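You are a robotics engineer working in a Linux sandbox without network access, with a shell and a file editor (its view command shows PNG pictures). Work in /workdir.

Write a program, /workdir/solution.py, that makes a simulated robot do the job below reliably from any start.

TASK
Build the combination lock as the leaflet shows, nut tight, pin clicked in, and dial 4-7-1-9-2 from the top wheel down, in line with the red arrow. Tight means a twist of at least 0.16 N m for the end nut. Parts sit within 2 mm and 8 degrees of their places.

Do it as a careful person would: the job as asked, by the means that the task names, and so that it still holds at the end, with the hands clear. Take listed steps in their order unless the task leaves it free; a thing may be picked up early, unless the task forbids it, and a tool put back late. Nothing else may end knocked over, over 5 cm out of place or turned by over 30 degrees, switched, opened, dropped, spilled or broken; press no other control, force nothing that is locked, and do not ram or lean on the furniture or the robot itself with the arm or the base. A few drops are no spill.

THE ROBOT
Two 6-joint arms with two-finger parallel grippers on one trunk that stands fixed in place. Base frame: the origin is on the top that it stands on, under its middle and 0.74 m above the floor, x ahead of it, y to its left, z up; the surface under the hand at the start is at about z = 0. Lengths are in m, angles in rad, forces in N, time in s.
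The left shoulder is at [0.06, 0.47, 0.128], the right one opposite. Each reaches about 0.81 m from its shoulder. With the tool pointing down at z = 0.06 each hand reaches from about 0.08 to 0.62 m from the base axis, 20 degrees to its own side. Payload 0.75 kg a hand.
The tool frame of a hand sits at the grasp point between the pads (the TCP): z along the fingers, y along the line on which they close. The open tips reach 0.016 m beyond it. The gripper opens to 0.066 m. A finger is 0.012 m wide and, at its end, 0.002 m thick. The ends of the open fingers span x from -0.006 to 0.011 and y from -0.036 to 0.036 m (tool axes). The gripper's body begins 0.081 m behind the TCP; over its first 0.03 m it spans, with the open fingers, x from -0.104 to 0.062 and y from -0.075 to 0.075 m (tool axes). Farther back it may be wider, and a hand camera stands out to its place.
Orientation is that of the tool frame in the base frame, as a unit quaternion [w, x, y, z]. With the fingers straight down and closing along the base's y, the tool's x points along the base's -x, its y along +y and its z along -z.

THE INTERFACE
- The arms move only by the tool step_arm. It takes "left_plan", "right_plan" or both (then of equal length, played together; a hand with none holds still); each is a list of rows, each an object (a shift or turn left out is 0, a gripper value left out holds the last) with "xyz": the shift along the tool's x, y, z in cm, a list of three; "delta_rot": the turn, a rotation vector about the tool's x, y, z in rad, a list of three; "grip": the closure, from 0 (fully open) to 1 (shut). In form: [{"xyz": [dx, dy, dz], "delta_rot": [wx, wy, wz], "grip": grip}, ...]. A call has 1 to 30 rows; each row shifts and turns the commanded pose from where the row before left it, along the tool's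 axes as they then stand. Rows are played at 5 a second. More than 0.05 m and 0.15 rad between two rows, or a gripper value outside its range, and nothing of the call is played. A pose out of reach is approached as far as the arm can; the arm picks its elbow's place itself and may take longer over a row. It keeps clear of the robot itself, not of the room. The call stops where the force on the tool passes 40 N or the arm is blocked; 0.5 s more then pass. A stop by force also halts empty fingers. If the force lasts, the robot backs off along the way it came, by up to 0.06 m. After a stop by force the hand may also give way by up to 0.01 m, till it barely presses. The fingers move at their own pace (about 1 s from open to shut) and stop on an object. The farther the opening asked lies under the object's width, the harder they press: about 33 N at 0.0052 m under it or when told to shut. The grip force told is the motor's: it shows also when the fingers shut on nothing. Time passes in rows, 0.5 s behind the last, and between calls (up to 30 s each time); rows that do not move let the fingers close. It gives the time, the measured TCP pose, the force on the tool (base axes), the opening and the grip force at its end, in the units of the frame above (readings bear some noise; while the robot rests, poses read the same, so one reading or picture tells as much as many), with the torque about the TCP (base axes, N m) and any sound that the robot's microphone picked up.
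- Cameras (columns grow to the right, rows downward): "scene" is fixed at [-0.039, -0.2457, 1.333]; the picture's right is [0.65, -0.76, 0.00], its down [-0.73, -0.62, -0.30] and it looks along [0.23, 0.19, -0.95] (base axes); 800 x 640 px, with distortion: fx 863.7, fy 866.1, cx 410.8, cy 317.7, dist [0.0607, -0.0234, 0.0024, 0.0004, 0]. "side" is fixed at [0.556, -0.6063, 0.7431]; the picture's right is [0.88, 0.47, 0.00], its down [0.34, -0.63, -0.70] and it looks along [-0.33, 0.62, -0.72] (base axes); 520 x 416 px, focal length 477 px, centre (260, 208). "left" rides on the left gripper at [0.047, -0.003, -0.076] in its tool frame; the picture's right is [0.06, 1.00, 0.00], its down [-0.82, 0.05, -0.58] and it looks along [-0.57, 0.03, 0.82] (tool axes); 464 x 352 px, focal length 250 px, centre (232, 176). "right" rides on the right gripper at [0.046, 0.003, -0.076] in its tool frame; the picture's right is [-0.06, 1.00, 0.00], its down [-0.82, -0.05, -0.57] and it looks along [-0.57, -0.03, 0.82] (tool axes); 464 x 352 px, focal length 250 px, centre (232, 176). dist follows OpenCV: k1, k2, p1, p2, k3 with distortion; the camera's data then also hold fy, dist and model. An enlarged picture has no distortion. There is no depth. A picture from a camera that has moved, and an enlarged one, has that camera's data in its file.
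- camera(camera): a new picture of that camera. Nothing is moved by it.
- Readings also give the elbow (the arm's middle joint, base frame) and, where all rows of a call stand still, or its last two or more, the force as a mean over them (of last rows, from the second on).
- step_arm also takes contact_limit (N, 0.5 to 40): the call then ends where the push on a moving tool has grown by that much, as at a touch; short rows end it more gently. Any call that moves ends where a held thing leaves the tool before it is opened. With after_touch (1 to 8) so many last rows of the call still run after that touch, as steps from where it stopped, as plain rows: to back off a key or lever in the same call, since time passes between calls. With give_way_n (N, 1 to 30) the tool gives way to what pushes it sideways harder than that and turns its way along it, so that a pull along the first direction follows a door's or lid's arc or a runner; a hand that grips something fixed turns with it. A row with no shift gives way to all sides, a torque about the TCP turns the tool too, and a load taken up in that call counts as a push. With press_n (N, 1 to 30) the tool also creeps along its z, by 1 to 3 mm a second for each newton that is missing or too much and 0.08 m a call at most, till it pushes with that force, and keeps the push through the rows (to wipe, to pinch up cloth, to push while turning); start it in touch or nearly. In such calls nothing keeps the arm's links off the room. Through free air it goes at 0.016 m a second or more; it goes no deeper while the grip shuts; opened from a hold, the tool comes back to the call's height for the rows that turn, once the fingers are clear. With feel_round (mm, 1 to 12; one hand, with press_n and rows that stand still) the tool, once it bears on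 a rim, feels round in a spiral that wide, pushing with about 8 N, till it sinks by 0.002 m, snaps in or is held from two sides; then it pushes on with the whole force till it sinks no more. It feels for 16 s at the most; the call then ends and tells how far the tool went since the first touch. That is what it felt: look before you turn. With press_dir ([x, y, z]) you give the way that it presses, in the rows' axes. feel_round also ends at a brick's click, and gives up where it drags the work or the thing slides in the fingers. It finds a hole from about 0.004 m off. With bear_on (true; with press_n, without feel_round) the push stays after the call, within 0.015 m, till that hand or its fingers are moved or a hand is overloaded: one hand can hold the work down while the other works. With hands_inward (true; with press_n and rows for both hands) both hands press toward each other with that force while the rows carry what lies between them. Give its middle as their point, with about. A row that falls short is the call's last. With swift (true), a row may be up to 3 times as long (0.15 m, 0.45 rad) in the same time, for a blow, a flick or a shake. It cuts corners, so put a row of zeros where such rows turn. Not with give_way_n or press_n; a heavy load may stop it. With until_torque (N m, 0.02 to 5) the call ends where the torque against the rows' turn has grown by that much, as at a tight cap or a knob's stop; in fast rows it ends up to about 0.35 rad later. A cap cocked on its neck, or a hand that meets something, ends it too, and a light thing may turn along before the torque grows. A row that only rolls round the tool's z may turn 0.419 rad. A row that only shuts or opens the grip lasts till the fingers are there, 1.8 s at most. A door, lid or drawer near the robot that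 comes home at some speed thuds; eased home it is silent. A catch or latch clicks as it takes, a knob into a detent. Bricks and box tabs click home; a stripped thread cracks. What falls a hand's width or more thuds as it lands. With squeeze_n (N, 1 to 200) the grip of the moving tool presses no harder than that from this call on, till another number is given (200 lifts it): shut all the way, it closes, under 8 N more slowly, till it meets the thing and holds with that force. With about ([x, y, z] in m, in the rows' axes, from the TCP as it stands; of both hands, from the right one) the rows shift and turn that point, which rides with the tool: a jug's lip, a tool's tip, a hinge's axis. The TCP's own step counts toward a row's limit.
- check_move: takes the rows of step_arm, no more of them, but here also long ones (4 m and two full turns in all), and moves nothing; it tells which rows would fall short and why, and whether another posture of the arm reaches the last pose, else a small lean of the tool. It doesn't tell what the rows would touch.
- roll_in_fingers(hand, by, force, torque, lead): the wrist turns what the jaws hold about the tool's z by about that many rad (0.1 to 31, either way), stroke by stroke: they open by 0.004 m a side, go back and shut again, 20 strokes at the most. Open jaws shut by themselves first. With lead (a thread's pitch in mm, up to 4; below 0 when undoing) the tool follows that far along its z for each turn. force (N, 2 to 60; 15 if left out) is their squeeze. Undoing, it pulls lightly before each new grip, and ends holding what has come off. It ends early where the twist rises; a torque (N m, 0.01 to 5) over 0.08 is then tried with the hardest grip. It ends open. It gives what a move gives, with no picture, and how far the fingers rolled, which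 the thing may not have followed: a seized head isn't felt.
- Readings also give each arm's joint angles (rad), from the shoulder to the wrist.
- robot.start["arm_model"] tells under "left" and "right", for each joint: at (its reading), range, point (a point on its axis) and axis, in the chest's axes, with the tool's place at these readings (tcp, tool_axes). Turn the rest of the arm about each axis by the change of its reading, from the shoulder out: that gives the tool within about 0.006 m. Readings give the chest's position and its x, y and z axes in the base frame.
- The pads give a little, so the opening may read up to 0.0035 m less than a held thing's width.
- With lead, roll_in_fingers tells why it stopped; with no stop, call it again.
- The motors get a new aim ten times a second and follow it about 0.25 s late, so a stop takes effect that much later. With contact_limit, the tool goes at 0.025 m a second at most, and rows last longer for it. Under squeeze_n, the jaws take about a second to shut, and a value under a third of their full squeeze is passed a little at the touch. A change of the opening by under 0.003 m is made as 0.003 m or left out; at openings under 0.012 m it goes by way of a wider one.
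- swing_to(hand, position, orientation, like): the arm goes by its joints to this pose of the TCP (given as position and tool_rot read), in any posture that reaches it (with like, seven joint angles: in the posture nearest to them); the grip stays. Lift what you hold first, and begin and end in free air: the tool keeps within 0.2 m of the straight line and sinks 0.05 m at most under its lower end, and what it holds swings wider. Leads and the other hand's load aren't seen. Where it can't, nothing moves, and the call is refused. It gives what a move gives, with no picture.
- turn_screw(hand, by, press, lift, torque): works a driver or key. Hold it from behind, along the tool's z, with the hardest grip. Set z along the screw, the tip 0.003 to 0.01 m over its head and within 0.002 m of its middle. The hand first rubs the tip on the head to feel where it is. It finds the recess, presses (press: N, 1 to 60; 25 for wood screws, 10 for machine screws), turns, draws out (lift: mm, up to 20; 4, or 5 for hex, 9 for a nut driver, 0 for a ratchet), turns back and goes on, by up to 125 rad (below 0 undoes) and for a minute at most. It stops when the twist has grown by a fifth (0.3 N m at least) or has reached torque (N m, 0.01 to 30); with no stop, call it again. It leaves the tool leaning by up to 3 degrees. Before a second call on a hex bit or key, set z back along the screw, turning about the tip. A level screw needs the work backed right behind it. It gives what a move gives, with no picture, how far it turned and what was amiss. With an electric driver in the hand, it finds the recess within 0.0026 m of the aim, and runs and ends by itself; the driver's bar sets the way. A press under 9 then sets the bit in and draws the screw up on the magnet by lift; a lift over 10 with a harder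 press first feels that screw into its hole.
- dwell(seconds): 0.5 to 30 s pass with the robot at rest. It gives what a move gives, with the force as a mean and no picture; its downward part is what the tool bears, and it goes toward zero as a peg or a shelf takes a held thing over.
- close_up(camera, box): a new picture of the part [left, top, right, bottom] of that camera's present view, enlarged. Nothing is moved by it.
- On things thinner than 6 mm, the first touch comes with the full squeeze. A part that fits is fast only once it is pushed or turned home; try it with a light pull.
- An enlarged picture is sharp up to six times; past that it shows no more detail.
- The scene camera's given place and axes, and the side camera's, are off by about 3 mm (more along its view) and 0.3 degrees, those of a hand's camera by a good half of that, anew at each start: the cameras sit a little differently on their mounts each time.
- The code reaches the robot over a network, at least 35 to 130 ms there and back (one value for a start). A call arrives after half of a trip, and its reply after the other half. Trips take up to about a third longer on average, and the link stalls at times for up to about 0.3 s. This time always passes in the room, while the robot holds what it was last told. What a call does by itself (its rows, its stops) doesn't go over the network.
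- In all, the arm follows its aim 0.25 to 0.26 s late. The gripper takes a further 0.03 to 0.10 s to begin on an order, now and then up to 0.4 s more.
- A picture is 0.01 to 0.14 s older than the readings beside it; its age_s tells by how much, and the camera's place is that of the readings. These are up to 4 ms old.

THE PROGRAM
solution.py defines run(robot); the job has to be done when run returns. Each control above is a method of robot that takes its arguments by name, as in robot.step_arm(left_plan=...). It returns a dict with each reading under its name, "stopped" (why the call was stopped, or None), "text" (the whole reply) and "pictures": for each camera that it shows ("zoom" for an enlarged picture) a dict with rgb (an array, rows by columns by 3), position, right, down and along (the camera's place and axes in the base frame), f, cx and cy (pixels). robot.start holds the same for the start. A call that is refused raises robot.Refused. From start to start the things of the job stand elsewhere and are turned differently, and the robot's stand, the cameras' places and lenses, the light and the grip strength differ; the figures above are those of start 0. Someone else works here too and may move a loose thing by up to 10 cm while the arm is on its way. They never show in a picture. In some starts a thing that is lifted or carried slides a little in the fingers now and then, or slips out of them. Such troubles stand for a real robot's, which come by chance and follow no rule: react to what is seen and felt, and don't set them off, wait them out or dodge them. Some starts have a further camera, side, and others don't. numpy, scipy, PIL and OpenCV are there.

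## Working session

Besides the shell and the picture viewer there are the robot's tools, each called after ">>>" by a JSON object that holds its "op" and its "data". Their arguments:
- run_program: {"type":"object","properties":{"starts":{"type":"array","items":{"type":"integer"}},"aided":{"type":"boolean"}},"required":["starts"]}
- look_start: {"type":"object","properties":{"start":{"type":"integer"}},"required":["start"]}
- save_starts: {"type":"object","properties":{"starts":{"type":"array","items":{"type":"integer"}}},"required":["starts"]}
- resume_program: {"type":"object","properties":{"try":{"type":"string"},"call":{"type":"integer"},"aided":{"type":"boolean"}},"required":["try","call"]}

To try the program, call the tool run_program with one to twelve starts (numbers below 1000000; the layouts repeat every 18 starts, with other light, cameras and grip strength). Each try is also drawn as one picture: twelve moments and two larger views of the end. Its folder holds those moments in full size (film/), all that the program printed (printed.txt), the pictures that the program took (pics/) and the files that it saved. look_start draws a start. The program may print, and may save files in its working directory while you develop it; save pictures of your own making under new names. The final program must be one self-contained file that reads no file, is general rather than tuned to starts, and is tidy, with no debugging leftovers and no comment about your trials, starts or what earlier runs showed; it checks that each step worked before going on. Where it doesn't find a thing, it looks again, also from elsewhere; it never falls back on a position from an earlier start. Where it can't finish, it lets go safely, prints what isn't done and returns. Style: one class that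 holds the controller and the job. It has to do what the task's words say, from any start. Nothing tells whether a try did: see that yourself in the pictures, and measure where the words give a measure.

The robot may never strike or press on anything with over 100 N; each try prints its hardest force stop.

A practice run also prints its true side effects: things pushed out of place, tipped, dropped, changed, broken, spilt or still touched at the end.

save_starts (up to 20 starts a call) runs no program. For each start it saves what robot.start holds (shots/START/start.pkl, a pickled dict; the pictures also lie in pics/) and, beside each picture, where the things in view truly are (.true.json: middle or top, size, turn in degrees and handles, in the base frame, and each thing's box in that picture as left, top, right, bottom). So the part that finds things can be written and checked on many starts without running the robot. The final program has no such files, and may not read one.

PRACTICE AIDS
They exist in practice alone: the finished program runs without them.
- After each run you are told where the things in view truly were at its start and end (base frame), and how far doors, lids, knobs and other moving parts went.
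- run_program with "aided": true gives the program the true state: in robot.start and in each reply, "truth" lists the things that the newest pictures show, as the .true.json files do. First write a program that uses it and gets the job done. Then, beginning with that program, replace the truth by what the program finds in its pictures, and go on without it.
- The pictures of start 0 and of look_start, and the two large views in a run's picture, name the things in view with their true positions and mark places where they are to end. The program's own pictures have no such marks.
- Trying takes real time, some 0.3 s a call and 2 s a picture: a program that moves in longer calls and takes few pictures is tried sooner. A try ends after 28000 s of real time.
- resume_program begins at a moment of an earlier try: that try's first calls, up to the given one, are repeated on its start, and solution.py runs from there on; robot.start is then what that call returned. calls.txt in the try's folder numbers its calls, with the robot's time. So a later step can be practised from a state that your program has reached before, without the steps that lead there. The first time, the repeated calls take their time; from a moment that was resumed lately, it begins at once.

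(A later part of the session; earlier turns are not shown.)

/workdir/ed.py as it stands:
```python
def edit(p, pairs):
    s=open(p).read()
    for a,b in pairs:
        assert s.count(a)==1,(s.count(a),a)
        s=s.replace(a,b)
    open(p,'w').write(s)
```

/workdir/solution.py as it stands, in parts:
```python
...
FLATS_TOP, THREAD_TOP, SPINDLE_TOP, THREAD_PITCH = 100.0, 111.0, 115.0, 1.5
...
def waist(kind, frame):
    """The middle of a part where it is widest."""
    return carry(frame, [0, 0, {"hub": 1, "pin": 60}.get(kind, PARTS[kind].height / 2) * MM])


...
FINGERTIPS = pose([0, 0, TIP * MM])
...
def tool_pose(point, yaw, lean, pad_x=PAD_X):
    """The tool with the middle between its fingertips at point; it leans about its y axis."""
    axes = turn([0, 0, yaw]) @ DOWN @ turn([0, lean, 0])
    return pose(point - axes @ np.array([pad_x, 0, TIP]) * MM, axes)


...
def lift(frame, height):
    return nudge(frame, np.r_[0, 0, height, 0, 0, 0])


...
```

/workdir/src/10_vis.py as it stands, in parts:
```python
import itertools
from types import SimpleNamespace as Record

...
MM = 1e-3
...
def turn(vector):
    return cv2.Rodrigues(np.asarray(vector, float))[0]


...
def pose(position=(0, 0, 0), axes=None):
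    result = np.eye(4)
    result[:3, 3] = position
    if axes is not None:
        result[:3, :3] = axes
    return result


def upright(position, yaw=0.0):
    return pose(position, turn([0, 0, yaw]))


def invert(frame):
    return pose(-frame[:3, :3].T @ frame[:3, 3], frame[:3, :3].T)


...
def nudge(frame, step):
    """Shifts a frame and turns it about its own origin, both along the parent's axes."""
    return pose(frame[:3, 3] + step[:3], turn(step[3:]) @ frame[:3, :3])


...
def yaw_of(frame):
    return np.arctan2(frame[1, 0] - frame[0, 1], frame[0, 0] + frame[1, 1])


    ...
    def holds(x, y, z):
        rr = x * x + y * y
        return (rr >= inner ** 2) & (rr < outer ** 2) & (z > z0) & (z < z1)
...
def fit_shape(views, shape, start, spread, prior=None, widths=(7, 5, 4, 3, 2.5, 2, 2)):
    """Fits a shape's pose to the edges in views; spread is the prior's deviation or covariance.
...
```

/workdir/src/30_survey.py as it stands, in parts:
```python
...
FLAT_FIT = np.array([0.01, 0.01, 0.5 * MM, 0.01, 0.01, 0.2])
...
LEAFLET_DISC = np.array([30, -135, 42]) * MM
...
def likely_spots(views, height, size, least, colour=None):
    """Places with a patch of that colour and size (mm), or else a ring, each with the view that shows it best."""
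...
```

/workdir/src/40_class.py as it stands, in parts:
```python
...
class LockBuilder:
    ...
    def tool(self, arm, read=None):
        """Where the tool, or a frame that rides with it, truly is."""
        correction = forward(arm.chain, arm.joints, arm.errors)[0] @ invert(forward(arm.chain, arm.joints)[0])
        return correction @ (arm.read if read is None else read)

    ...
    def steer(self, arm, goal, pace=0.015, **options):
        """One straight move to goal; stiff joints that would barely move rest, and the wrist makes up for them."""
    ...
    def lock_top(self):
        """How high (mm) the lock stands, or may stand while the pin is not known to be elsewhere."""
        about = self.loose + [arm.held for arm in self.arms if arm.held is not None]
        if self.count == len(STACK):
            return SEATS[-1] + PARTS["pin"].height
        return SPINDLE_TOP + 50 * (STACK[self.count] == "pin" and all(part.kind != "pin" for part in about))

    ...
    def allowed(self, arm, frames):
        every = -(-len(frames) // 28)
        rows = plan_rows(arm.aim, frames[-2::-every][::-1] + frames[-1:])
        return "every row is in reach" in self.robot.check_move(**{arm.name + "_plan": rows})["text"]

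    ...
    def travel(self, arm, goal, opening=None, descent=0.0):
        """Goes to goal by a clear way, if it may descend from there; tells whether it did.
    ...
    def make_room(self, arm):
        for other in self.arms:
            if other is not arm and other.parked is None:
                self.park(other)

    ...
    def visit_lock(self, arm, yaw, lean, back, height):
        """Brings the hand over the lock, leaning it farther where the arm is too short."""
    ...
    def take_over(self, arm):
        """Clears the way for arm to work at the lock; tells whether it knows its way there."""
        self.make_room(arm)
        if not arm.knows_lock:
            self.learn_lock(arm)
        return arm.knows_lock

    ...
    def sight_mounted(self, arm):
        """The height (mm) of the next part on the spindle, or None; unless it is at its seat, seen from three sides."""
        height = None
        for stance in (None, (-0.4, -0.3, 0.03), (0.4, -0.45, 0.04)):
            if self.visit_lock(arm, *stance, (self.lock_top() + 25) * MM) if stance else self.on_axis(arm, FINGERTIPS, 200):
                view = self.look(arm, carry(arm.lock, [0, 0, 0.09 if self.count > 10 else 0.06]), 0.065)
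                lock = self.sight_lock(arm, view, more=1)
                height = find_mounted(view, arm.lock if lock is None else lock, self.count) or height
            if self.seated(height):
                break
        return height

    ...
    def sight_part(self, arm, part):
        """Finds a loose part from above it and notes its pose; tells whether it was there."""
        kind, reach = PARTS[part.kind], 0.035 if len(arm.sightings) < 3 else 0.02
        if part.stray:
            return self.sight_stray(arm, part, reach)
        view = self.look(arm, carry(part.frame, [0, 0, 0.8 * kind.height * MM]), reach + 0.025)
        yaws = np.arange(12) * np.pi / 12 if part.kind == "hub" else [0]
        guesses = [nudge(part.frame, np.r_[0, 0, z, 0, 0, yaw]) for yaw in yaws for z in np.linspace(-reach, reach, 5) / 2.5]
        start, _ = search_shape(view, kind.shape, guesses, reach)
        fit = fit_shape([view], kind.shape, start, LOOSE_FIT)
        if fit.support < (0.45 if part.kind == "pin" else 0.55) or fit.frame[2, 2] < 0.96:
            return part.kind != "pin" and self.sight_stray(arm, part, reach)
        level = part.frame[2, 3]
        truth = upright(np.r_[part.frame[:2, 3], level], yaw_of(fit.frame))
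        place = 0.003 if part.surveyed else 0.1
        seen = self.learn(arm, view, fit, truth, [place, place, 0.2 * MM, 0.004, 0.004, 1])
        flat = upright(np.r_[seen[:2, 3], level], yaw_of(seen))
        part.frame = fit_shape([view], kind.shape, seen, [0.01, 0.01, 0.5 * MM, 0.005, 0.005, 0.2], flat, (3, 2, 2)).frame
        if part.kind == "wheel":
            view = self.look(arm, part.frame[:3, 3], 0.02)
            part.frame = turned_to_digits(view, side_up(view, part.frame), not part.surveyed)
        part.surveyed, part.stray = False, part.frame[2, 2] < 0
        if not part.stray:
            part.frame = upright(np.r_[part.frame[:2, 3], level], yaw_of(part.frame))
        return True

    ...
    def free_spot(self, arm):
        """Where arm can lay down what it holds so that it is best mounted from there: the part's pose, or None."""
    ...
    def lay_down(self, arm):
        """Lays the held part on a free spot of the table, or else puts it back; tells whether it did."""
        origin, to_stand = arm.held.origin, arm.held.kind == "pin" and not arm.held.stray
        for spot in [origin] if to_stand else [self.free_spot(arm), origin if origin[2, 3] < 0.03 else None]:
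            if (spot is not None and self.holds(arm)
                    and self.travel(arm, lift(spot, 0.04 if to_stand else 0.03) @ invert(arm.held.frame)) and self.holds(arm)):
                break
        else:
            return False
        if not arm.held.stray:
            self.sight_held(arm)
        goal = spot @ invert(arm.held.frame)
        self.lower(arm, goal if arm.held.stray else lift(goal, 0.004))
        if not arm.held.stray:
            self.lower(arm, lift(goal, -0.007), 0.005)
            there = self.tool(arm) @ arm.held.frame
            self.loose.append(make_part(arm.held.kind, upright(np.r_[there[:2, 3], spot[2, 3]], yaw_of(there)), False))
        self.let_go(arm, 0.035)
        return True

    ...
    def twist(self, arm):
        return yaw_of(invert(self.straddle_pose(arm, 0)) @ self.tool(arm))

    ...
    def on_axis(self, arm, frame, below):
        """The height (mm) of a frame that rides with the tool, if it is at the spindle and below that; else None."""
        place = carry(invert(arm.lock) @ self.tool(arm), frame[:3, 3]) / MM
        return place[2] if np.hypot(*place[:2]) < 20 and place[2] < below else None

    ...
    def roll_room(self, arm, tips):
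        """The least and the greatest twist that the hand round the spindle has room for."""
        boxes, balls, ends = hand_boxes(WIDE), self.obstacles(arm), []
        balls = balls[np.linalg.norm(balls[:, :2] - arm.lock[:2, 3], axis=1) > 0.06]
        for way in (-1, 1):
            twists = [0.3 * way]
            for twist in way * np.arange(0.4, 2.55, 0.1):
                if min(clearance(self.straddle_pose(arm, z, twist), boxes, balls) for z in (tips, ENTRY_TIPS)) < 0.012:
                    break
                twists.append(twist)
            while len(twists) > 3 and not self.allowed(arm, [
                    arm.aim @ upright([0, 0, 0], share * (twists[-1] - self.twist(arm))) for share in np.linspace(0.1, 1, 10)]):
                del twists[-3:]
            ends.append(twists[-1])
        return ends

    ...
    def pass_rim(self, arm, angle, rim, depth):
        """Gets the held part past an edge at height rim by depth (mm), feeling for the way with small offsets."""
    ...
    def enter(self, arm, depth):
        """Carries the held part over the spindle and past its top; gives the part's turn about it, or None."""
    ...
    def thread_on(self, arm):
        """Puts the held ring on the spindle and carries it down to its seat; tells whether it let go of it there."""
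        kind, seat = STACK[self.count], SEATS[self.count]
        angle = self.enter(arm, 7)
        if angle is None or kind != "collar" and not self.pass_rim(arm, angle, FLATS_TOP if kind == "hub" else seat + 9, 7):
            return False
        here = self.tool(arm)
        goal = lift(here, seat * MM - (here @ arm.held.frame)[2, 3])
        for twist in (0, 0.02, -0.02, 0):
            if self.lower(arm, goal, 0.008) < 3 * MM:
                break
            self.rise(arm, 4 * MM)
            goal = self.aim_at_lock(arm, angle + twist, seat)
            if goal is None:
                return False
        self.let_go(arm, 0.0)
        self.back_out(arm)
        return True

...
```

```bash
cd /workdir && awk 'length>120{print FILENAME": "FNR": "$0}' src/*.py
```

```text
src/30_survey.py: 41:     grid = np.stack(np.meshgrid(np.arange(low[0], high[0], cell), np.arange(low[1], high[1], cell), height), -1)[:, :, 0]
src/30_survey.py: 111:     return max((fit for fit in fits if fit.support > least), key=lambda fit: fit.support, default=Record(frame=None)).frame
src/30_survey.py: 121:     fits = [fit_shape([whole], leaflet_shape, upright(spot, yaw) @ pose(-LEAFLET_DISC), FLAT_FIT, widths=(8, 6, 4, 3, 2))
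src/30_survey.py: 122:             for _, spot in likely_spots(views, LEAFLET_DISC[2], 20, 0.3, is_red)[:3] for yaw in np.linspace(-0.5, 0.5, 17)]
src/40_class.py: 356:             for radius, z0, z1 in ((9, 48, 75), (3.5, 0, 48)) if arm.held.kind == "pin" else ((part.radius, 0, part.height),):
src/40_class.py: 415:             if self.visit_lock(arm, *stance, (self.lock_top() + 25) * MM) if stance else self.on_axis(arm, FINGERTIPS, 200):
src/40_class.py: 433:         guesses = [nudge(part.frame, np.r_[0, 0, z, 0, 0, yaw]) for yaw in yaws for z in np.linspace(-reach, reach, 5) / 2.5]
src/40_class.py: 443:         part.frame = fit_shape([view], kind.shape, seen, [0.01, 0.01, 0.5 * MM, 0.005, 0.005, 0.2], flat, (3, 2, 2)).frame
src/40_class.py: 479:             guesses = [nudge(known, axes @ np.r_[0, 0, z, 0, tilt, 0]) for z in (-0.004, 0, 0.004) for tilt in (-0.3, 0, 0.3)]
src/40_class.py: 526:         """What speaks against a lean. A stray part is taken across its axis, so that leaning the other way rights it."""
src/40_class.py: 612:         arm.held = Record(kind=part.kind, stray=part.stray, frame=invert(self.tool(arm)) @ part.frame, origin=part.frame)
src/40_class.py: 655:                     and self.travel(arm, lift(spot, 0.04 if to_stand else 0.03) @ invert(arm.held.frame)) and self.holds(arm)):
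src/40_class.py: 729:             self.steer(arm, nudge(tool, np.r_[0.05 * slot * np.sign(slot @ (arm.chain.shoulder - tool[:3, 3])), 0, 0, 0]), 0.01)
src/40_class.py: 742:                     arm.aim @ upright([0, 0, 0], share * (twists[-1] - self.twist(arm))) for share in np.linspace(0.1, 1, 10)]):
src/40_class.py: 815:         if angle is None or kind != "collar" and not self.pass_rim(arm, angle, FLATS_TOP if kind == "hub" else seat + 9, 7):
src/40_class.py: 859:         """Twists the seated nut in small steps, well past tight; gives the torque that it bore beyond the wrist's own."""
src/40_class.py: 874:         """Starts the held nut on the thread, runs it down, slowly at last, and tightens it; tells whether it is tight."""
src/40_class.py: 959:             if self.holds(arm) and (arm.held.kind != "nut" or self.on_axis(arm, arm.held.frame, SPINDLE_TOP - 3) is None):
src/40_class.py: 1045:         corners = [whole.size * [a, b] for a in np.linspace(0, 1 - share, count) for b in np.linspace(0, 1 - share, count)]
src/40_class.py: 1068:                 if self.travel(arm, tool_pose(spot + [-0.02 * np.cos(heading), -0.02 * np.sin(heading), 0.18], heading, -0.1)):
src/40_class.py: 1074:         taken = [(self.lock, 0.028 + margin), (self.stand, 0.023 + margin)] + [(part.frame, 0.022) for part in self.loose]
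```

```bash
cd /workdir && cat > p4.py <<'E'
from ed import edit
edit('src/10_vis.py',[("import itertools\n",'''"""Builds the combination lock as its leaflet shows and dials 4-7-1-9-2.

Five hubs and wheels, the collar, the nut and the pin go onto the spindle in turn. Things are found by fitting edge
models to pictures; what the hand cameras see also corrects the arms' readings.
"""
import itertools
''')])
edit('src/30_survey.py',[
("    grid = np.stack(np.meshgrid(np.arange(low[0], high[0], cell), np.arange(low[1], high[1], cell), height), -1)[:, :, 0]\n",
 "    xs, ys = np.arange(low[0], high[0], cell), np.arange(low[1], high[1], cell)\n    grid = np.stack(np.meshgrid(xs, ys, height), -1)[:, :, 0]\n"),
("    return max((fit for fit in fits if fit.support > least), key=lambda fit: fit.support, default=Record(frame=None)).frame\n",
 "    good = [fit for fit in fits if fit.support > least]\n    return max(good, key=lambda fit: fit.support).frame if good else None\n"),
("""    fits = [fit_shape([whole], leaflet_shape, upright(spot, yaw) @ pose(-LEAFLET_DISC), FLAT_FIT, widths=(8, 6, 4, 3, 2))
            for _, spot in likely_spots(views, LEAFLET_DISC[2], 20, 0.3, is_red)[:3] for yaw in np.linspace(-0.5, 0.5, 17)]
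""","""    discs = likely_spots(views, LEAFLET_DISC[2], 20, 0.3, is_red)[:3]
    starts = [upright(spot, yaw) @ pose(-LEAFLET_DISC) for _, spot in discs for yaw in np.linspace(-0.5, 0.5, 17)]
    fits = [fit_shape([whole], leaflet_shape, start, FLAT_FIT, widths=(8, 6, 4, 3, 2)) for start in starts]
""")])
edit('src/40_class.py',[
("""            for radius, z0, z1 in ((9, 48, 75), (3.5, 0, 48)) if arm.held.kind == "pin" else ((part.radius, 0, part.height),):
""","""            cylinders = [(9, 48, 75), (3.5, 0, 48)] if arm.held.kind == "pin" else [(part.radius, 0, part.height)]
            for radius, z0, z1 in cylinders:
"""),
("""        height = None
        for stance in (None, (-0.4, -0.3, 0.03), (0.4, -0.45, 0.04)):
            if self.visit_lock(arm, *stance, (self.lock_top() + 25) * MM) if stance else self.on_axis(arm, FINGERTIPS, 200):
""","""        height, above = None, (self.lock_top() + 25) * MM
        for stance in (None, (-0.4, -0.3, 0.03), (0.4, -0.45, 0.04)):
            if self.visit_lock(arm, *stance, above) if stance else self.on_axis(arm, FINGERTIPS, 200):
"""),
("""        guesses = [nudge(part.frame, np.r_[0, 0, z, 0, 0, yaw]) for yaw in yaws for z in np.linspace(-reach, reach, 5) / 2.5]
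""","""        guesses = [nudge(part.frame, np.r_[0, 0, z, 0, 0, yaw])
                   for yaw in yaws for z in np.linspace(-reach, reach, 5) / 2.5]
"""),
("""        flat = upright(np.r_[seen[:2, 3], level], yaw_of(seen))
        part.frame = fit_shape([view], kind.shape, seen, [0.01, 0.01, 0.5 * MM, 0.005, 0.005, 0.2], flat, (3, 2, 2)).frame
""","""        flat, spread = upright(np.r_[seen[:2, 3], level], yaw_of(seen)), [0.01, 0.01, 0.5 * MM, 0.005, 0.005, 0.2]
        part.frame = fit_shape([view], kind.shape, seen, spread, flat, (3, 2, 2)).frame
"""),
("""            guesses = [nudge(known, axes @ np.r_[0, 0, z, 0, tilt, 0]) for z in (-0.004, 0, 0.004) for tilt in (-0.3, 0, 0.3)]
""","""            guesses = [nudge(known, axes @ np.r_[0, 0, z, 0, tilt, 0])
                       for z in (-0.004, 0, 0.004) for tilt in (-0.3, 0, 0.3)]
"""),
('''"""What speaks against a lean. A stray part is taken across its axis, so that leaning the other way rights it."""''',
 '''"""What speaks against a lean. A stray part is taken across its axis, so that leaning back rights it."""'''),
("""        arm.held = Record(kind=part.kind, stray=part.stray, frame=invert(self.tool(arm)) @ part.frame, origin=part.frame)
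        arm.held.frame[1, 3] -= waist(part.kind, arm.held.frame)[1]
""","""        hold = invert(self.tool(arm)) @ part.frame
        hold[1, 3] -= waist(part.kind, hold)[1]
        arm.held = Record(kind=part.kind, stray=part.stray, frame=hold, origin=part.frame)
"""),
("""        for spot in [origin] if to_stand else [self.free_spot(arm), origin if origin[2, 3] < 0.03 else None]:
            if (spot is not None and self.holds(arm)
                    and self.travel(arm, lift(spot, 0.04 if to_stand else 0.03) @ invert(arm.held.frame)) and self.holds(arm)):
""","""        above = 0.04 if to_stand else 0.03
        for spot in [origin] if to_stand else [self.free_spot(arm), origin if origin[2, 3] < 0.03 else None]:
            if (spot is not None and self.holds(arm)
                    and self.travel(arm, lift(spot, above) @ invert(arm.held.frame)) and self.holds(arm)):
"""),
("""            self.steer(arm, nudge(tool, np.r_[0.05 * slot * np.sign(slot @ (arm.chain.shoulder - tool[:3, 3])), 0, 0, 0]), 0.01)
""","""            homeward = slot * np.sign(slot @ (arm.chain.shoulder - tool[:3, 3]))
            self.steer(arm, nudge(tool, np.r_[0.05 * homeward, 0, 0, 0]), 0.01)
"""),
("""            while len(twists) > 3 and not self.allowed(arm, [
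                    arm.aim @ upright([0, 0, 0], share * (twists[-1] - self.twist(arm))) for share in np.linspace(0.1, 1, 10)]):
                del twists[-3:]
""","""            while len(twists) > 3:
                angles = np.linspace(0.1, 1, 10) * (twists[-1] - self.twist(arm))
                if self.allowed(arm, [arm.aim @ upright([0, 0, 0], angle) for angle in angles]):
                    break
                del twists[-3:]
"""),
("""        angle = self.enter(arm, 7)
        if angle is None or kind != "collar" and not self.pass_rim(arm, angle, FLATS_TOP if kind == "hub" else seat + 9, 7):
""","""        angle, rim = self.enter(arm, 7), FLATS_TOP if kind == "hub" else seat + 9
        if angle is None or kind != "collar" and not self.pass_rim(arm, angle, rim, 7):
"""),
('''"""Twists the seated nut in small steps, well past tight; gives the torque that it bore beyond the wrist's own."""''',
 '''"""Twists the seated nut in small steps, well past tight; gives the torque beyond the wrist's own."""'''),
('''"""Starts the held nut on the thread, runs it down, slowly at last, and tightens it; tells whether it is tight."""''',
 '''"""Starts the held nut, runs it down, slowly at last, and tightens it; tells whether it is tight."""'''),
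("""            if self.holds(arm) and (arm.held.kind != "nut" or self.on_axis(arm, arm.held.frame, SPINDLE_TOP - 3) is None):
""","""            if self.holds(arm) and (arm.held.kind != "nut"
                                    or self.on_axis(arm, arm.held.frame, SPINDLE_TOP - 3) is None):
"""),
("""        corners = [whole.size * [a, b] for a in np.linspace(0, 1 - share, count) for b in np.linspace(0, 1 - share, count)]
""","""        corners = whole.size * list(itertools.product(np.linspace(0, 1 - share, count), repeat=2))
"""),
("""                self.make_room(arm)
                if self.travel(arm, tool_pose(spot + [-0.02 * np.cos(heading), -0.02 * np.sin(heading), 0.18], heading, -0.1)):
""","""                above = spot + [-0.02 * np.cos(heading), -0.02 * np.sin(heading), 0.18]
                self.make_room(arm)
                if self.travel(arm, tool_pose(above, heading, -0.1)):
"""),
("""        taken = [(self.lock, 0.028 + margin), (self.stand, 0.023 + margin)] + [(part.frame, 0.022) for part in self.loose]
""","""        taken = [(self.lock, 0.028 + margin), (self.stand, 0.023 + margin)]
        taken += [(part.frame, 0.022) for part in self.loose]
""")])
E
python3 p4.py && awk 'length>120{print FILENAME": "FNR": "$0}' src/*.py; python3 e20.py | grep -cvE "FAIL|ERR|missing"; ./build.sh && cp solution.py final_v6.py && mkdir -p src_backup6 && cp src/*.py src_backup6/ && wc -l solution.py
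```

```text
18
1981 solution.py
```

>>> {"op": "run_program", "data": {"starts": [312,313,314,315,316,317,318,319,320,321,322,323]}}

```text
start 312: the program ran to its end; ended at 1028 s after 972 calls; force stops 0; side effects: none; picture: runs/049_start312/film.png
truly, at the start (base frame, m): wheel hub middle [0.342, 0.343, 0.006], turned 60.0 degrees; number wheel middle [0.259, -0.097, 0.004], turned 92.0 degrees; wheel hub middle [0.453, 0.135, 0.006], turned -133.0 degrees; number wheel middle [0.168, -0.268, 0.004], turned 53.0 degrees; wheel hub middle [0.294, 0.221, 0.006], turned 22.0 degrees; number wheel middle [0.44, -0.121, 0.004], turned -126.0 degrees; wheel hub middle [0.383, 0.075, 0.006], turned -44.0 degrees; number wheel middle [0.216, -0.403, 0.004], turned 55.0 degrees; wheel hub middle [0.522, 0.24, 0.006], turned 116.0 degrees; number wheel middle [0.503, -0.163, 0.004], turned -125.0 degrees; thrust collar middle [0.47, -0.028, 0.004], turned -93.0 degrees; end nut middle [0.237, 0.111, 0.005], turned -47.0 degrees; locking pin middle [0.491, -0.257, 0.044], turned -62.0 degrees; combination lock body middle [0.368, -0.03, 0.063], turned -90.0 degrees; pin stand middle [0.491, -0.257, 0.017], turned -62.0 degrees; combination lock leaflet middle [0.646, -0.046, 0.133], turned -90.0 degrees
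truly, at the end (base frame, m): wheel hub middle [0.369, -0.03, 0.08], turned 91.0 degrees; number wheel middle [0.369, -0.03, 0.059], turned -52.0 degrees; wheel hub middle [0.369, -0.03, 0.069], turned -89.0 degrees; number wheel middle [0.369, -0.03, 0.048], turned -159.0 degrees; wheel hub middle [0.369, -0.03, 0.091], turned 92.0 degrees; number wheel middle [0.37, -0.03, 0.07], turned -124.0 degrees; wheel hub middle [0.369, -0.03, 0.058], turned -94.0 degrees; number wheel middle [0.369, -0.03, 0.081], turned 20.0 degrees; wheel hub middle [0.369, -0.03, 0.047], turned 86.0 degrees; number wheel middle [0.369, -0.03, 0.092], turned 125.0 degrees; thrust collar middle [0.369, -0.03, 0.101], turned -87.0 degrees; end nut middle [0.369, -0.03, 0.11], turned -147.0 degrees; locking pin middle [0.369, -0.03, 0.105], turned -55.0 degrees

start 313: the program ran to its end; ended at 885 s after 797 calls; force stops 0; side effects: none; picture: runs/049_start313/film.png
truly, at the start (base frame, m): wheel hub middle [0.167, 0.142, 0.006], turned 152.0 degrees; number wheel middle [0.284, -0.118, 0.004], turned 17.0 degrees; wheel hub middle [0.168, 0.262, 0.006], turned -115.0 degrees; number wheel middle [0.162, -0.187, 0.004], turned -85.0 degrees; wheel hub middle [0.162, 0.346, 0.006], turned 120.0 degrees; number wheel middle [0.167, -0.261, 0.004], turned -77.0 degrees; wheel hub middle [0.188, -0.001, 0.006], turned 107.0 degrees; number wheel middle [0.425, -0.196, 0.004], turned -84.0 degrees; wheel hub middle [0.371, 0.029, 0.006], turned -100.0 degrees; number wheel middle [0.26, -0.045, 0.004], turned -24.0 degrees; thrust collar middle [0.336, 0.164, 0.004], turned -123.0 degrees; end nut middle [0.31, 0.408, 0.005], turned 159.0 degrees;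 locking pin middle [0.372, -0.052, 0.044], turned -99.0 degrees; combination lock body middle [0.268, 0.07, 0.063], turned -90.0 degrees; combination lock leaflet middle [0.525, 0.085, 0.133], turned -92.0 degrees; pin stand middle [0.372, -0.052, 0.017], turned -99.0 degrees
truly, at the end (base frame, m): wheel hub middle [0.269, 0.07, 0.091], turned 91.0 degrees; number wheel middle [0.27, 0.07, 0.07], turned -129.0 degrees; wheel hub middle [0.27, 0.07, 0.047], turned -95.0 degrees; number wheel middle [0.269, 0.07, 0.059], turned -53.0 degrees; wheel hub middle [0.27, 0.07, 0.058], turned 85.0 degrees; number wheel middle [0.27, 0.07, 0.092], turned 124.0 degrees; wheel hub middle [0.269, 0.07, 0.08], turned 87.0 degrees; number wheel middle [0.27, 0.07, 0.081], turned 19.0 degrees; wheel hub middle [0.269, 0.07, 0.069], turned -93.0 degrees; number wheel middle [0.269, 0.07, 0.048], turned -160.0 degrees; thrust collar middle [0.27, 0.07, 0.101], turned -116.0 degrees; end nut middle [0.27, 0.07, 0.11], turned 121.0 degrees; locking pin middle [0.269, 0.07, 0.105], turned -91.0 degrees

start 314: the program ran to its end; ended at 803 s after 816 calls; force stops 0; side effects: none; picture: runs/049_start314/film.png
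truly, at the start (base frame, m): wheel hub middle [0.012, 0.128, 0.006], turned 13.0 degrees; number wheel middle [0.161, -0.093, 0.004], turned -138.0 degrees; wheel hub middle [0.175, -0.027, 0.006], turned -130.0 degrees; number wheel middle [0.226, -0.449, 0.004], turned -162.0 degrees; wheel hub middle [0.316, -0.017, 0.006], turned -64.0 degrees; number wheel middle [0.347, -0.155, 0.004], turned -145.0 degrees; wheel hub middle [0.097, 0.109, 0.006], turned -120.0 degrees; number wheel middle [0.229, -0.244, 0.004], turned -173.0 degrees; wheel hub middle [0.336, 0.068, 0.006], turned -167.0 degrees; number wheel middle [0.179, -0.177, 0.004], turned 29.0 degrees; thrust collar middle [0.41, -0.172, 0.004], turned -95.0 degrees; end nut middle [0.293, 0.191, 0.005], turned -178.0 degrees; locking pin middle [0.307, -0.299, 0.044], turned -58.0 degrees; pin stand middle [0.307, -0.299, 0.017], turned -58.0 degrees; combination lock body middle [0.268, -0.13, 0.063], turned -90.0 degrees; combination lock leaflet middle [0.547, -0.126, 0.133], turned -90.0 degrees
truly, at the end (base frame, m): wheel hub middle [0.269, -0.13, 0.08], turned -91.0 degrees; number wheel middle [0.269, -0.13, 0.07], turned -125.0 degrees; wheel hub middle [0.269, -0.13, 0.058], turned -94.0 degrees; number wheel middle [0.269, -0.13, 0.059], turned -52.0 degrees; wheel hub middle [0.269, -0.13, 0.047], turned -94.0 degrees; number wheel middle [0.27, -0.13, 0.092], turned 123.0 degrees; wheel hub middle [0.269, -0.13, 0.069], turned -94.0 degrees; number wheel middle [0.269, -0.13, 0.081], turned 17.0 degrees; wheel hub middle [0.269, -0.13, 0.091], turned 92.0 degrees; number wheel middle [0.269, -0.13, 0.048], turned -160.0 degrees; thrust collar middle [0.269, -0.13, 0.101],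 turned -64.0 degrees; end nut middle [0.269, -0.13, 0.11], turned 129.0 degrees; locking pin middle [0.269, -0.13, 0.105], turned -45.0 degrees; pin stand middle [0.306, -0.3, 0.017], turned -58.0 degrees

start 315: the program ran to its end; ended at 942 s after 796 calls; force stops 0; side effects: none; picture: runs/049_start315/film.png
truly, at the start (base frame, m): wheel hub middle [0.322, -0.092, 0.006], turned 57.0 degrees; number wheel middle [0.28, 0.146, 0.004], turned 42.0 degrees; wheel hub middle [0.041, 0.203, 0.006], turned -60.0 degrees; number wheel middle [0.299, 0.047, 0.004], turned -63.0 degrees; wheel hub middle [0.174, 0.305, 0.006], turned 108.0 degrees; number wheel middle [0.179, -0.245, 0.004], turned -89.0 degrees; wheel hub middle [0.292, 0.218, 0.006], turned -145.0 degrees; number wheel middle [-0.005, -0.147, 0.004], turned 156.0 degrees; wheel hub middle [0.346, 0.294, 0.006], turned 162.0 degrees; number wheel middle [0.07, -0.078, 0.004], turned -174.0 degrees; thrust collar middle [0.232, -0.115, 0.004], turned -46.0 degrees; end nut middle [0.098, 0.068, 0.005], turned 158.0 degrees; locking pin middle [0.285, -0.238, 0.044], turned -125.0 degrees; combination lock leaflet middle [0.487, 0.04, 0.133], turned -94.0 degrees; pin stand middle [0.285, -0.238, 0.017], turned -125.0 degrees; combination lock body middle [0.218, 0.02, 0.063], turned -90.0 degrees
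truly, at the end (base frame, m): wheel hub middle [0.219, 0.02, 0.058], turned 90.0 degrees; number wheel middle [0.22, 0.02, 0.07], turned -125.0 degrees; wheel hub middle [0.219, 0.02, 0.08], turned -91.0 degrees; number wheel middle [0.219, 0.021, 0.092], turned 123.0 degrees; wheel hub middle [0.22, 0.02, 0.047], turned 90.0 degrees; number wheel middle [0.219, 0.02, 0.059], turned -54.0 degrees; wheel hub middle [0.219, 0.02, 0.091], turned -91.0 degrees; number wheel middle [0.22, 0.02, 0.048], turned -158.0 degrees; wheel hub middle [0.219, 0.02, 0.069], turned 90.0 degrees; number wheel middle [0.219, 0.021, 0.081], turned 18.0 degrees; thrust collar middle [0.219, 0.02, 0.101], turned -36.0 degrees; end nut middle [0.219, 0.02, 0.11], turned -177.0 degrees; locking pin middle [0.219, 0.02, 0.105], turned -125.0 degrees; pin stand middle [0.284, -0.238, 0.017], turned -125.0 degrees

start 316: the program ran to its end; ended at 983 s after 903 calls; force stops 0; side effects: none; picture: runs/049_start316/film.png
truly, at the start (base frame, m): wheel hub middle [0.404, 0.261, 0.006], turned -63.0 degrees; number wheel middle [0.537, -0.288, 0.004], turned 149.0 degrees; wheel hub middle [0.449, 0.348, 0.006], turned -126.0 degrees; number wheel middle [0.412, 0.014, 0.004], turned -14.0 degrees; wheel hub middle [0.168, -0.025, 0.006], turned 25.0 degrees; number wheel middle [0.089, -0.313, 0.004], turned 165.0 degrees; wheel hub middle [0.384, 0.149, 0.006], turned -26.0 degrees; number wheel middle [0.411, -0.31, 0.004], turned -153.0 degrees; wheel hub middle [0.277, 0.347, 0.006], turned 81.0 degrees; number wheel middle [0.232, -0.247, 0.004], turned -9.0 degrees; thrust collar middle [0.315, 0.252, 0.004], turned 176.0 degrees; end nut middle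 [0.28, -0.076, 0.005], turned -137.0 degrees; locking pin middle [0.366, -0.22, 0.044], turned -78.0 degrees; pin stand middle [0.366, -0.22, 0.017], turned -78.0 degrees; combination lock body middle [0.318, 0.02, 0.063], turned -90.0 degrees; combination lock leaflet middle [0.589, 0.035, 0.133], turned -88.0 degrees
truly, at the end (base frame, m): wheel hub middle [0.32, 0.02, 0.047], turned -95.0 degrees; number wheel middle [0.32, 0.02, 0.059], turned -53.0 degrees; wheel hub middle [0.32, 0.02, 0.091], turned -93.0 degrees; number wheel middle [0.32, 0.02, 0.048], turned -160.0 degrees; wheel hub middle [0.32, 0.02, 0.069], turned 87.0 degrees; number wheel middle [0.32, 0.02, 0.092], turned 125.0 degrees; wheel hub middle [0.32, 0.02, 0.08], turned -93.0 degrees; number wheel middle [0.319, 0.02, 0.081], turned 18.0 degrees; wheel hub middle [0.32, 0.02, 0.058], turned 85.0 degrees; number wheel middle [0.319, 0.02, 0.07], turned -127.0 degrees; thrust collar middle [0.32, 0.02, 0.101], turned 166.0 degrees; end nut middle [0.32, 0.02, 0.11], turned -81.0 degrees; locking pin middle [0.32, 0.02, 0.105], turned -68.0 degrees; pin stand middle [0.364, -0.22, 0.017], turned -78.0 degrees

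start 317: the program ran to its end; ended at 947 s after 822 calls; force stops 0; side effects: none; picture: runs/049_start317/film.png
truly, at the start (base frame, m): wheel hub middle [0.17, 0.042, 0.006], turned -104.0 degrees; number wheel middle [0.259, -0.325, 0.004], turned -48.0 degrees; wheel hub middle [0.229, 0.138, 0.006], turned 98.0 degrees; number wheel middle [0.426, -0.036, 0.004], turned -113.0 degrees; wheel hub middle [0.287, 0.145, 0.006], turned 65.0 degrees; number wheel middle [0.208, -0.114, 0.004], turned 125.0 degrees; wheel hub middle [0.346, 0.131, 0.006], turned 67.0 degrees; number wheel middle [0.147, -0.045, 0.004], turned -117.0 degrees; wheel hub middle [0.424, 0.122, 0.006], turned -108.0 degrees; number wheel middle [0.305, -0.065, 0.004], turned -29.0 degrees; thrust collar middle [0.376, 0.351, 0.004], turned 54.0 degrees; end nut middle [0.313, 0.215, 0.005], turned 54.0 degrees; locking pin middle [0.317, -0.144, 0.044], turned -60.0 degrees; combination lock body middle [0.318, 0.02, 0.063], turned -90.0 degrees; pin stand middle [0.317, -0.144, 0.017], turned -60.0 degrees; combination lock leaflet middle [0.59, 0.02, 0.133], turned -90.0 degrees
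truly, at the end (base frame, m): wheel hub middle [0.32, 0.02, 0.047], turned -95.0 degrees; number wheel middle [0.319, 0.02, 0.081], turned 15.0 degrees; wheel hub middle [0.319, 0.02, 0.069], turned 87.0 degrees; number wheel middle [0.32, 0.02, 0.059], turned -53.0 degrees; wheel hub middle [0.319, 0.02, 0.091], turned 87.0 degrees; number wheel middle [0.32, 0.02, 0.07], turned -126.0 degrees; wheel hub middle [0.32, 0.02, 0.058], turned 85.0 degrees; number wheel middle [0.32, 0.02, 0.048], turned -161.0 degrees; wheel hub middle [0.319, 0.02, 0.08], turned -93.0 degrees; number wheel middle [0.319, 0.02, 0.092], turned 122.0 degrees; thrust collar middle [0.319, 0.02, 0.101], turned 27.0 degrees; end nut middle [0.32, 0.02, 0.11], turned 61.0 degrees; locking pin middle [0.32, 0.02, 0.105], turned -58.0 degrees

start 318: the program ran to its end; ended at 864 s after 755 calls; force stops 0; side effects: none; picture: runs/049_start318/film.png
truly, at the start (base frame, m): wheel hub middle [0.304, 0.007, 0.006], turned -142.0 degrees; number wheel middle [0.133, 0.034, 0.004], turned 138.0 degrees; wheel hub middle [0.085, -0.078, 0.006], turned 78.0 degrees; number wheel middle [0.291, -0.273, 0.004], turned 95.0 degrees; wheel hub middle [0.352, 0.065, 0.006], turned -123.0 degrees; number wheel middle [0.129, -0.25, 0.004], turned -28.0 degrees; wheel hub middle [0.241, 0.0, 0.006], turned 25.0 degrees; number wheel middle [0.31, -0.475, 0.004], turned 42.0 degrees; wheel hub middle [0.43, 0.144, 0.006], turned -173.0 degrees; number wheel middle [0.105, -0.168, 0.004], turned -95.0 degrees; thrust collar middle [0.167, -0.041, 0.004], turned -62.0 degrees; end nut middle [0.151, 0.131, 0.005], turned 47.0 degrees; locking pin middle [0.309, -0.375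, 0.044], turned -88.0 degrees; pin stand middle [0.309, -0.375, 0.017], turned -88.0 degrees; combination lock body middle [0.218, -0.13, 0.063], turned -90.0 degrees; combination lock leaflet middle [0.491, -0.132, 0.133], turned -91.0 degrees
truly, at the end (base frame, m): wheel hub middle [0.219, -0.13, 0.058], turned -91.0 degrees; number wheel middle [0.219, -0.13, 0.07], turned -124.0 degrees; wheel hub middle [0.22, -0.13, 0.047], turned 90.0 degrees; number wheel middle [0.219, -0.13, 0.081], turned 21.0 degrees; wheel hub middle [0.219, -0.13, 0.08], turned -91.0 degrees; number wheel middle [0.219, -0.13, 0.092], turned 124.0 degrees; wheel hub middle [0.219, -0.13, 0.069], turned 89.0 degrees; number wheel middle [0.219, -0.13, 0.048], turned -160.0 degrees; wheel hub middle [0.219, -0.13, 0.091], turned 90.0 degrees; number wheel middle [0.219, -0.13, 0.059], turned -56.0 degrees; thrust collar middle [0.22, -0.13, 0.101], turned -78.0 degrees; end nut middle [0.22, -0.13, 0.11], turned 28.0 degrees; locking pin middle [0.22, -0.13, 0.105], turned -57.0 degrees; pin stand middle [0.307, -0.376, 0.017], turned -87.0 degrees

start 319: the program ran to its end; ended at 1015 s after 998 calls; force stops 0; side effects: none; picture: runs/049_start319/film.png
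truly, at the start (base frame, m): wheel hub middle [0.099, 0.204, 0.006], turned -149.0 degrees; number wheel middle [0.206, -0.221, 0.004], turned -56.0 degrees; wheel hub middle [0.352, 0.27, 0.006], turned -65.0 degrees; number wheel middle [0.255, 0.007, 0.004], turned 95.0 degrees; wheel hub middle [0.173, 0.055, 0.006], turned 15.0 degrees; number wheel middle [0.368, -0.351, 0.004], turned 16.0 degrees; wheel hub middle [0.263, -0.062, 0.006], turned 57.0 degrees; number wheel middle [0.197, -0.078, 0.004], turned 26.0 degrees; wheel hub middle [0.115, 0.007, 0.006], turned 49.0 degrees; number wheel middle [0.307, -0.176, 0.004], turned 51.0 degrees; thrust collar middle [0.441, -0.042, 0.004], turned -140.0 degrees; end nut middle [0.334, 0.026, 0.005], turned -151.0 degrees; locking pin middle [0.433, -0.148, 0.044], turned -65.0 degrees; combination lock body middle [0.318, -0.08, 0.063], turned -90.0 degrees; pin stand middle [0.433, -0.148, 0.017], turned -65.0 degrees; combination lock leaflet middle [0.593, -0.001, 0.133], turned -90.0 degrees
truly, at the end (base frame, m): wheel hub middle [0.32, -0.08, 0.091], turned -89.0 degrees; number wheel middle [0.32, -0.08, 0.07], turned -125.0 degrees; wheel hub middle [0.32, -0.08, 0.08], turned -92.0 degrees; number wheel middle [0.32, -0.08, 0.081], turned 21.0 degrees; wheel hub middle [0.32, -0.08, 0.047], turned -95.0 degrees; number wheel middle [0.32, -0.08, 0.059], turned -52.0 degrees; wheel hub middle [0.32, -0.08, 0.069], turned 88.0 degrees; number wheel middle [0.319, -0.08, 0.048], turned -162.0 degrees; wheel hub middle [0.32, -0.08, 0.058], turned 85.0 degrees; number wheel middle [0.32, -0.08, 0.092], turned 125.0 degrees; thrust collar middle [0.32, -0.08, 0.101], turned -136.0 degrees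; end nut middle [0.32, -0.08, 0.11], turned 68.0 degrees; locking pin middle [0.32, -0.08, 0.105], turned -60.0 degrees

start 320: the program ran to its end; ended at 892 s after 832 calls; force stops 0; side effects: none; picture: runs/049_start320/film.png
truly, at the start (base frame, m): wheel hub middle [0.364, -0.142, 0.006], turned -64.0 degrees; number wheel middle [0.368, 0.08, 0.004], turned 107.0 degrees; wheel hub middle [0.472, 0.214, 0.006], turned 36.0 degrees; number wheel middle [0.261, -0.272, 0.004], turned -155.0 degrees; wheel hub middle [0.22, 0.298, 0.006], turned -75.0 degrees; number wheel middle [0.435, -0.331, 0.004], turned 118.0 degrees; wheel hub middle [0.302, 0.225, 0.006], turned 59.0 degrees; number wheel middle [0.122, -0.023, 0.004], turned 115.0 degrees; wheel hub middle [0.421, -0.085, 0.006], turned -76.0 degrees; number wheel middle [0.2, -0.102, 0.004], turned -22.0 degrees; thrust collar middle [0.172, 0.044, 0.004], turned -45.0 degrees; end nut middle [0.277, 0.113, 0.005], turned -147.0 degrees; locking pin middle [0.42, -0.253, 0.044], turned -99.0 degrees; pin stand middle [0.42, -0.253, 0.017], turned -99.0 degrees; combination lock body middle [0.318, -0.03, 0.063], turned -90.0 degrees; combination lock leaflet middle [0.594, -0.047, 0.133], turned -91.0 degrees
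truly, at the end (base frame, m): wheel hub middle [0.319, -0.03, 0.058], turned -95.0 degrees; number wheel middle [0.32, -0.03, 0.092], turned 122.0 degrees; wheel hub middle [0.32, -0.03, 0.091], turned 87.0 degrees; number wheel middle [0.319, -0.03, 0.07], turned -124.0 degrees; wheel hub middle [0.32, -0.03, 0.069], turned -93.0 degrees; number wheel middle [0.319, -0.03, 0.081], turned 18.0 degrees; wheel hub middle [0.32, -0.03, 0.08], turned 87.0 degrees; number wheel middle [0.319, -0.03, 0.059], turned -53.0 degrees; wheel hub middle [0.319, -0.03, 0.047], turned -95.0 degrees; number wheel middle [0.32, -0.03, 0.048], turned -158.0 degrees; thrust collar middle [0.319, -0.03, 0.101], turned -85.0 degrees; end nut middle [0.32, -0.03, 0.11], turned 178.0 degrees; locking pin middle [0.32, -0.03, 0.105], turned -78.0 degrees; pin stand middle [0.419, -0.254, 0.017], turned -99.0 degrees

start 321: the program ran to its end; ended at 912 s after 891 calls; force stops 0; side effects: none; picture: runs/049_start321/film.png
truly, at the start (base frame, m): wheel hub middle [0.313, 0.365, 0.006], turned 79.0 degrees; number wheel middle [0.275, -0.191, 0.004], turned 136.0 degrees; wheel hub middle [0.464, 0.198, 0.006], turned 60.0 degrees; number wheel middle [0.017, -0.232, 0.004], turned -4.0 degrees; wheel hub middle [0.258, 0.183, 0.006], turned 43.0 degrees; number wheel middle [0.216, -0.333, 0.004], turned 125.0 degrees; wheel hub middle [0.184, 0.38, 0.006], turned -112.0 degrees; number wheel middle [0.325, -0.005, 0.004], turned -128.0 degrees; wheel hub middle [0.132, 0.219, 0.006], turned 161.0 degrees; number wheel middle [0.161, -0.11, 0.004], turned -15.0 degrees; thrust collar middle [0.32, 0.105, 0.004], turned 104.0 degrees; end nut middle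 [0.175, 0.296, 0.005], turned 90.0 degrees; locking pin middle [0.326, -0.096, 0.044], turned -93.0 degrees; combination lock body middle [0.218, 0.02, 0.063], turned -90.0 degrees; pin stand middle [0.326, -0.096, 0.017], turned -93.0 degrees; combination lock leaflet middle [0.483, -0.058, 0.133], turned -90.0 degrees
truly, at the end (base frame, m): wheel hub middle [0.22, 0.02, 0.058], turned 85.0 degrees; number wheel middle [0.22, 0.02, 0.081], turned 20.0 degrees; wheel hub middle [0.22, 0.02, 0.091], turned 88.0 degrees; number wheel middle [0.22, 0.02, 0.059], turned -53.0 degrees; wheel hub middle [0.22, 0.02, 0.069], turned 88.0 degrees; number wheel middle [0.22, 0.02, 0.07], turned -127.0 degrees; wheel hub middle [0.22, 0.02, 0.047], turned -94.0 degrees; number wheel middle [0.22, 0.02, 0.048], turned -161.0 degrees; wheel hub middle [0.22, 0.02, 0.08], turned 88.0 degrees; number wheel middle [0.22, 0.02, 0.092], turned 125.0 degrees; thrust collar middle [0.22, 0.02, 0.101], turned 98.0 degrees; end nut middle [0.22, 0.02, 0.11], turned 83.0 degrees; locking pin middle [0.22, 0.02, 0.105], turned -77.0 degrees

start 322: the program ran to its end; ended at 950 s after 1057 calls; force stops 0; side effects: none; picture: runs/049_start322/film.png
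truly, at the start (base frame, m): wheel hub middle [0.262, 0.233, 0.006], turned -128.0 degrees; number wheel middle [0.176, -0.371, 0.004], turned -63.0 degrees; wheel hub middle [0.398, 0.083, 0.006], turned 39.0 degrees; number wheel middle [0.174, -0.113, 0.004], turned -154.0 degrees; wheel hub middle [0.135, -0.017, 0.006], turned 35.0 degrees; number wheel middle [0.182, -0.222, 0.004], turned 52.0 degrees; wheel hub middle [0.335, 0.31, 0.006], turned -122.0 degrees; number wheel middle [0.299, -0.197, 0.004], turned 55.0 degrees; wheel hub middle [0.374, -0.174, 0.006], turned 39.0 degrees; number wheel middle [0.317, 0.026, 0.004], turned 59.0 degrees; thrust collar middle [0.208, -0.032, 0.004], turned -21.0 degrees; end nut middle [0.328, 0.184, 0.005], turned -63.0 degrees; locking pin middle [0.314, -0.31, 0.044], turned -107.0 degrees; combination lock body middle [0.318, -0.08, 0.063], turned -90.0 degrees; combination lock leaflet middle [0.571, -0.084, 0.133], turned -90.0 degrees; pin stand middle [0.314, -0.31, 0.017], turned -107.0 degrees
truly, at the end (base frame, m): wheel hub middle [0.32, -0.08, 0.069], turned -90.0 degrees; number wheel middle [0.32, -0.08, 0.048], turned -155.0 degrees; wheel hub middle [0.047, 0.055, 0.006], turned 126.0 degrees; number wheel middle [0.32, -0.08, 0.07], turned -119.0 degrees; number wheel middle [0.32, -0.08, 0.081], turned 31.0 degrees; wheel hub middle [0.32, -0.08, 0.08], turned -89.0 degrees; number wheel middle [0.32, -0.081, 0.059], turned -48.0 degrees; number wheel middle [0.317, 0.026, 0.004], turned 59.0 degrees; thrust collar middle [0.208, -0.032, 0.004], turned -21.0 degrees; end nut middle [0.328, 0.184, 0.005], turned -63.0 degrees; locking pin middle [0.314, -0.31, 0.044], turned -107.0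 degrees; pin stand middle [0.314, -0.31, 0.017], turned -107.0 degrees
Not done: the hub does not get to its place; left to do: hub, wheel, collar, nut, pin, dialling.

start 323: the program ran to its end; ended at 899 s after 835 calls; force stops 0; side effects: none; picture: runs/049_start323/film.png
truly, at the start (base frame, m): wheel hub middle [0.147, 0.347, 0.006], turned 48.0 degrees; number wheel middle [0.138, 0.008, 0.004], turned -137.0 degrees; wheel hub middle [0.334, 0.217, 0.006], turned 115.0 degrees; number wheel middle [0.281, -0.251, 0.004], turned 141.0 degrees; wheel hub middle [0.157, 0.214, 0.006], turned -128.0 degrees; number wheel middle [0.412, -0.022, 0.004], turned -42.0 degrees; wheel hub middle [0.212, 0.155, 0.006], turned 8.0 degrees; number wheel middle [0.394, -0.091, 0.004], turned 150.0 degrees; wheel hub middle [0.209, 0.338, 0.006], turned -168.0 degrees; number wheel middle [0.237, 0.091, 0.004], turned 164.0 degrees; thrust collar middle [0.348, 0.35, 0.004], turned -123.0 degrees; end nut middle [0.417, 0.205, 0.005], turned -108.0 degrees; locking pin middle [0.307, -0.077, 0.044], turned -114.0 degrees; pin stand middle [0.307, -0.077, 0.017], turned -114.0 degrees; combination lock body middle [0.317, 0.12, 0.063], turned -90.0 degrees; combination lock leaflet middle [0.572, 0.052, 0.133], turned -91.0 degrees
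truly, at the end (base frame, m): wheel hub middle [0.319, 0.12, 0.058], turned 90.0 degrees; number wheel middle [0.32, 0.12, 0.048], turned -159.0 degrees; wheel hub middle [0.319, 0.12, 0.069], turned 90.0 degrees; number wheel middle [0.32, 0.12, 0.081], turned 20.0 degrees; number wheel middle [0.319, 0.12, 0.07], turned -125.0 degrees; wheel hub middle [0.32, 0.12, 0.08], turned 89.0 degrees; number wheel middle [0.319, 0.12, 0.092], turned 127.0 degrees; number wheel middle [0.319, 0.12, 0.059], turned -55.0 degrees; thrust collar middle [0.319, 0.12, 0.101], turned -137.0 degrees; end nut middle [0.32, 0.12, 0.11], turned -100.0 degrees; locking pin middle [0.32, 0.12, 0.105], turned -95.0 degrees
```

```bash
cd /workdir; cd runs/049_start322; ls; awk '{print $4}' calls.txt | uniq -c | awk '{printf "%s:%s ", $2, $1}' | tail -c 3500; echo; grep -v -E "s (close_up|step_arm|check_move|camera)$" calls.txt | head
```

```text
calls.txt
film
film.png
pics
printed.txt
solution.py
:6 close_up:1 check_move:1 step_arm:2 close_up:2 step_arm:8 close_up:2 step_arm:12 close_up:1 check_move:88 step_arm:2 close_up:2 check_move:32 step_arm:2 close_up:2 step_arm:6 close_up:1 check_move:1 step_arm:3 close_up:2 step_arm:4 close_up:2 step_arm:13 close_up:1 check_move:1 step_arm:1 close_up:1 check_move:1 step_arm:1 close_up:1 check_move:1 step_arm:1 close_up:1 step_arm:7 close_up:1 check_move:1 step_arm:2 close_up:2 step_arm:8 close_up:2 step_arm:5 close_up:2 step_arm:10 close_up:1 check_move:1 step_arm:1 close_up:2 check_move:1 step_arm:1 close_up:2 step_arm:7 close_up:1 check_move:1 step_arm:2 close_up:2 step_arm:7 close_up:2 step_arm:8 close_up:1 check_move:1 step_arm:1 close_up:1 check_move:1 step_arm:1 check_move:1 step_arm:1 close_up:1 check_move:1 step_arm:1 close_up:1 check_move:1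 step_arm:1 close_up:1 check_move:1 step_arm:1 close_up:1 check_move:1 step_arm:1 close_up:1 check_move:1 step_arm:1 close_up:1 step_arm:6 close_up:1 check_move:1 step_arm:3 close_up:2 step_arm:6 close_up:2 step_arm:5 close_up:2 step_arm:7 close_up:2 step_arm:7 close_up:2 step_arm:14 close_up:1 check_move:1 step_arm:1 check_move:1 step_arm:1 close_up:2 check_move:1 step_arm:1 close_up:2 step_arm:7 close_up:1 check_move:1 step_arm:2 close_up:2 step_arm:6 close_up:2 step_arm:10 close_up:1 check_move:1 step_arm:1 close_up:1 check_move:1 step_arm:1 check_move:1 step_arm:1 close_up:1 step_arm:6 close_up:1 check_move:1 step_arm:2 check_move:1 step_arm:1 close_up:1 check_move:1 step_arm:1 close_up:1 check_move:1 step_arm:1 camera:1 close_up:16 camera:1 close_up:9 check_move:1 step_arm:1 close_up:1 step_arm:8 close_up:1 check_move:1 step_arm:2 close_up:2 step_arm:5 close_up:2 step_arm:9 close_up:1 check_move:1 step_arm:1 check_move:1 step_arm:1 close_up:2 check_move:1 step_arm:1 close_up:2 step_arm:5 close_up:1 check_move:1 step_arm:3 close_up:2 step_arm:5 close_up:2 step_arm:6 close_up:1 check_move:1 step_arm:1 close_up:1 check_move:1 step_arm:1 check_move:1 step_arm:1 close_up:1 check_move:1 step_arm:1 close_up:1 step_arm:6 check_move:1 step_arm:6 check_move:1 step_arm:1 camera:1 close_up:16 camera:1 close_up:9 check_move:1 step_arm:2 close_up:2 check_move:1 step_arm:2 close_up:1 check_move:1 step_arm:1 close_up:1 step_arm:5 check_move:1 step_arm:6 check_move:1 step_arm:1 camera:1 close_up:16 camera:1 close_up:9 check_move:1 step_arm:1 close_up:2 check_move:1 step_arm:2 close_up:1 check_move:1 step_arm:1 close_up:1 step_arm:5 check_move:1 step_arm:6 check_move:1 step_arm:1 camera:1 close_up:16 camera:1 close_up:9 check_move:1 step_arm:1 close_up:1 check_move:1 step_arm:1 close_up:1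 step_arm:7 check_move:1 step_arm:6 check_move:1 step_arm:1 camera:1 close_up:16 camera:1 close_up:9 check_move:1 step_arm:1 close_up:1 check_move:1 step_arm:1 close_up:1 step_arm:7 check_move:1 step_arm:6 check_move:1 step_arm:1 camera:1 close_up:16 camera:1 close_up:9 check_move:1 step_arm:1 close_up:1 step_arm:7 check_move:1 step_arm:1 camera:1 close_up:16 camera:1 close_up:9 check_move:1 step_arm:1 close_up:1 step_arm:7 check_move:1 step_arm:1 camera:1 close_up:16 camera:1 close_up:9 check_move:1 step_arm:1 close_up:1 step_arm:8 check_move:1 step_arm:1 camera:1 close_up:16 camera:1 close_up:9 check_move:1 step_arm:1 close_up:1 step_arm:8 check_move:1 step_arm:1 camera:1 close_up:16 camera:1 close_up:9 check_move:1 step_arm:1 close_up:1 check_move:7 step_arm:1 close_up:1 step_arm:6 check_move:1 step_arm:6 check_move:1 step_arm:1 camera:1 close_up:16 camera:1 close_up:9 
```

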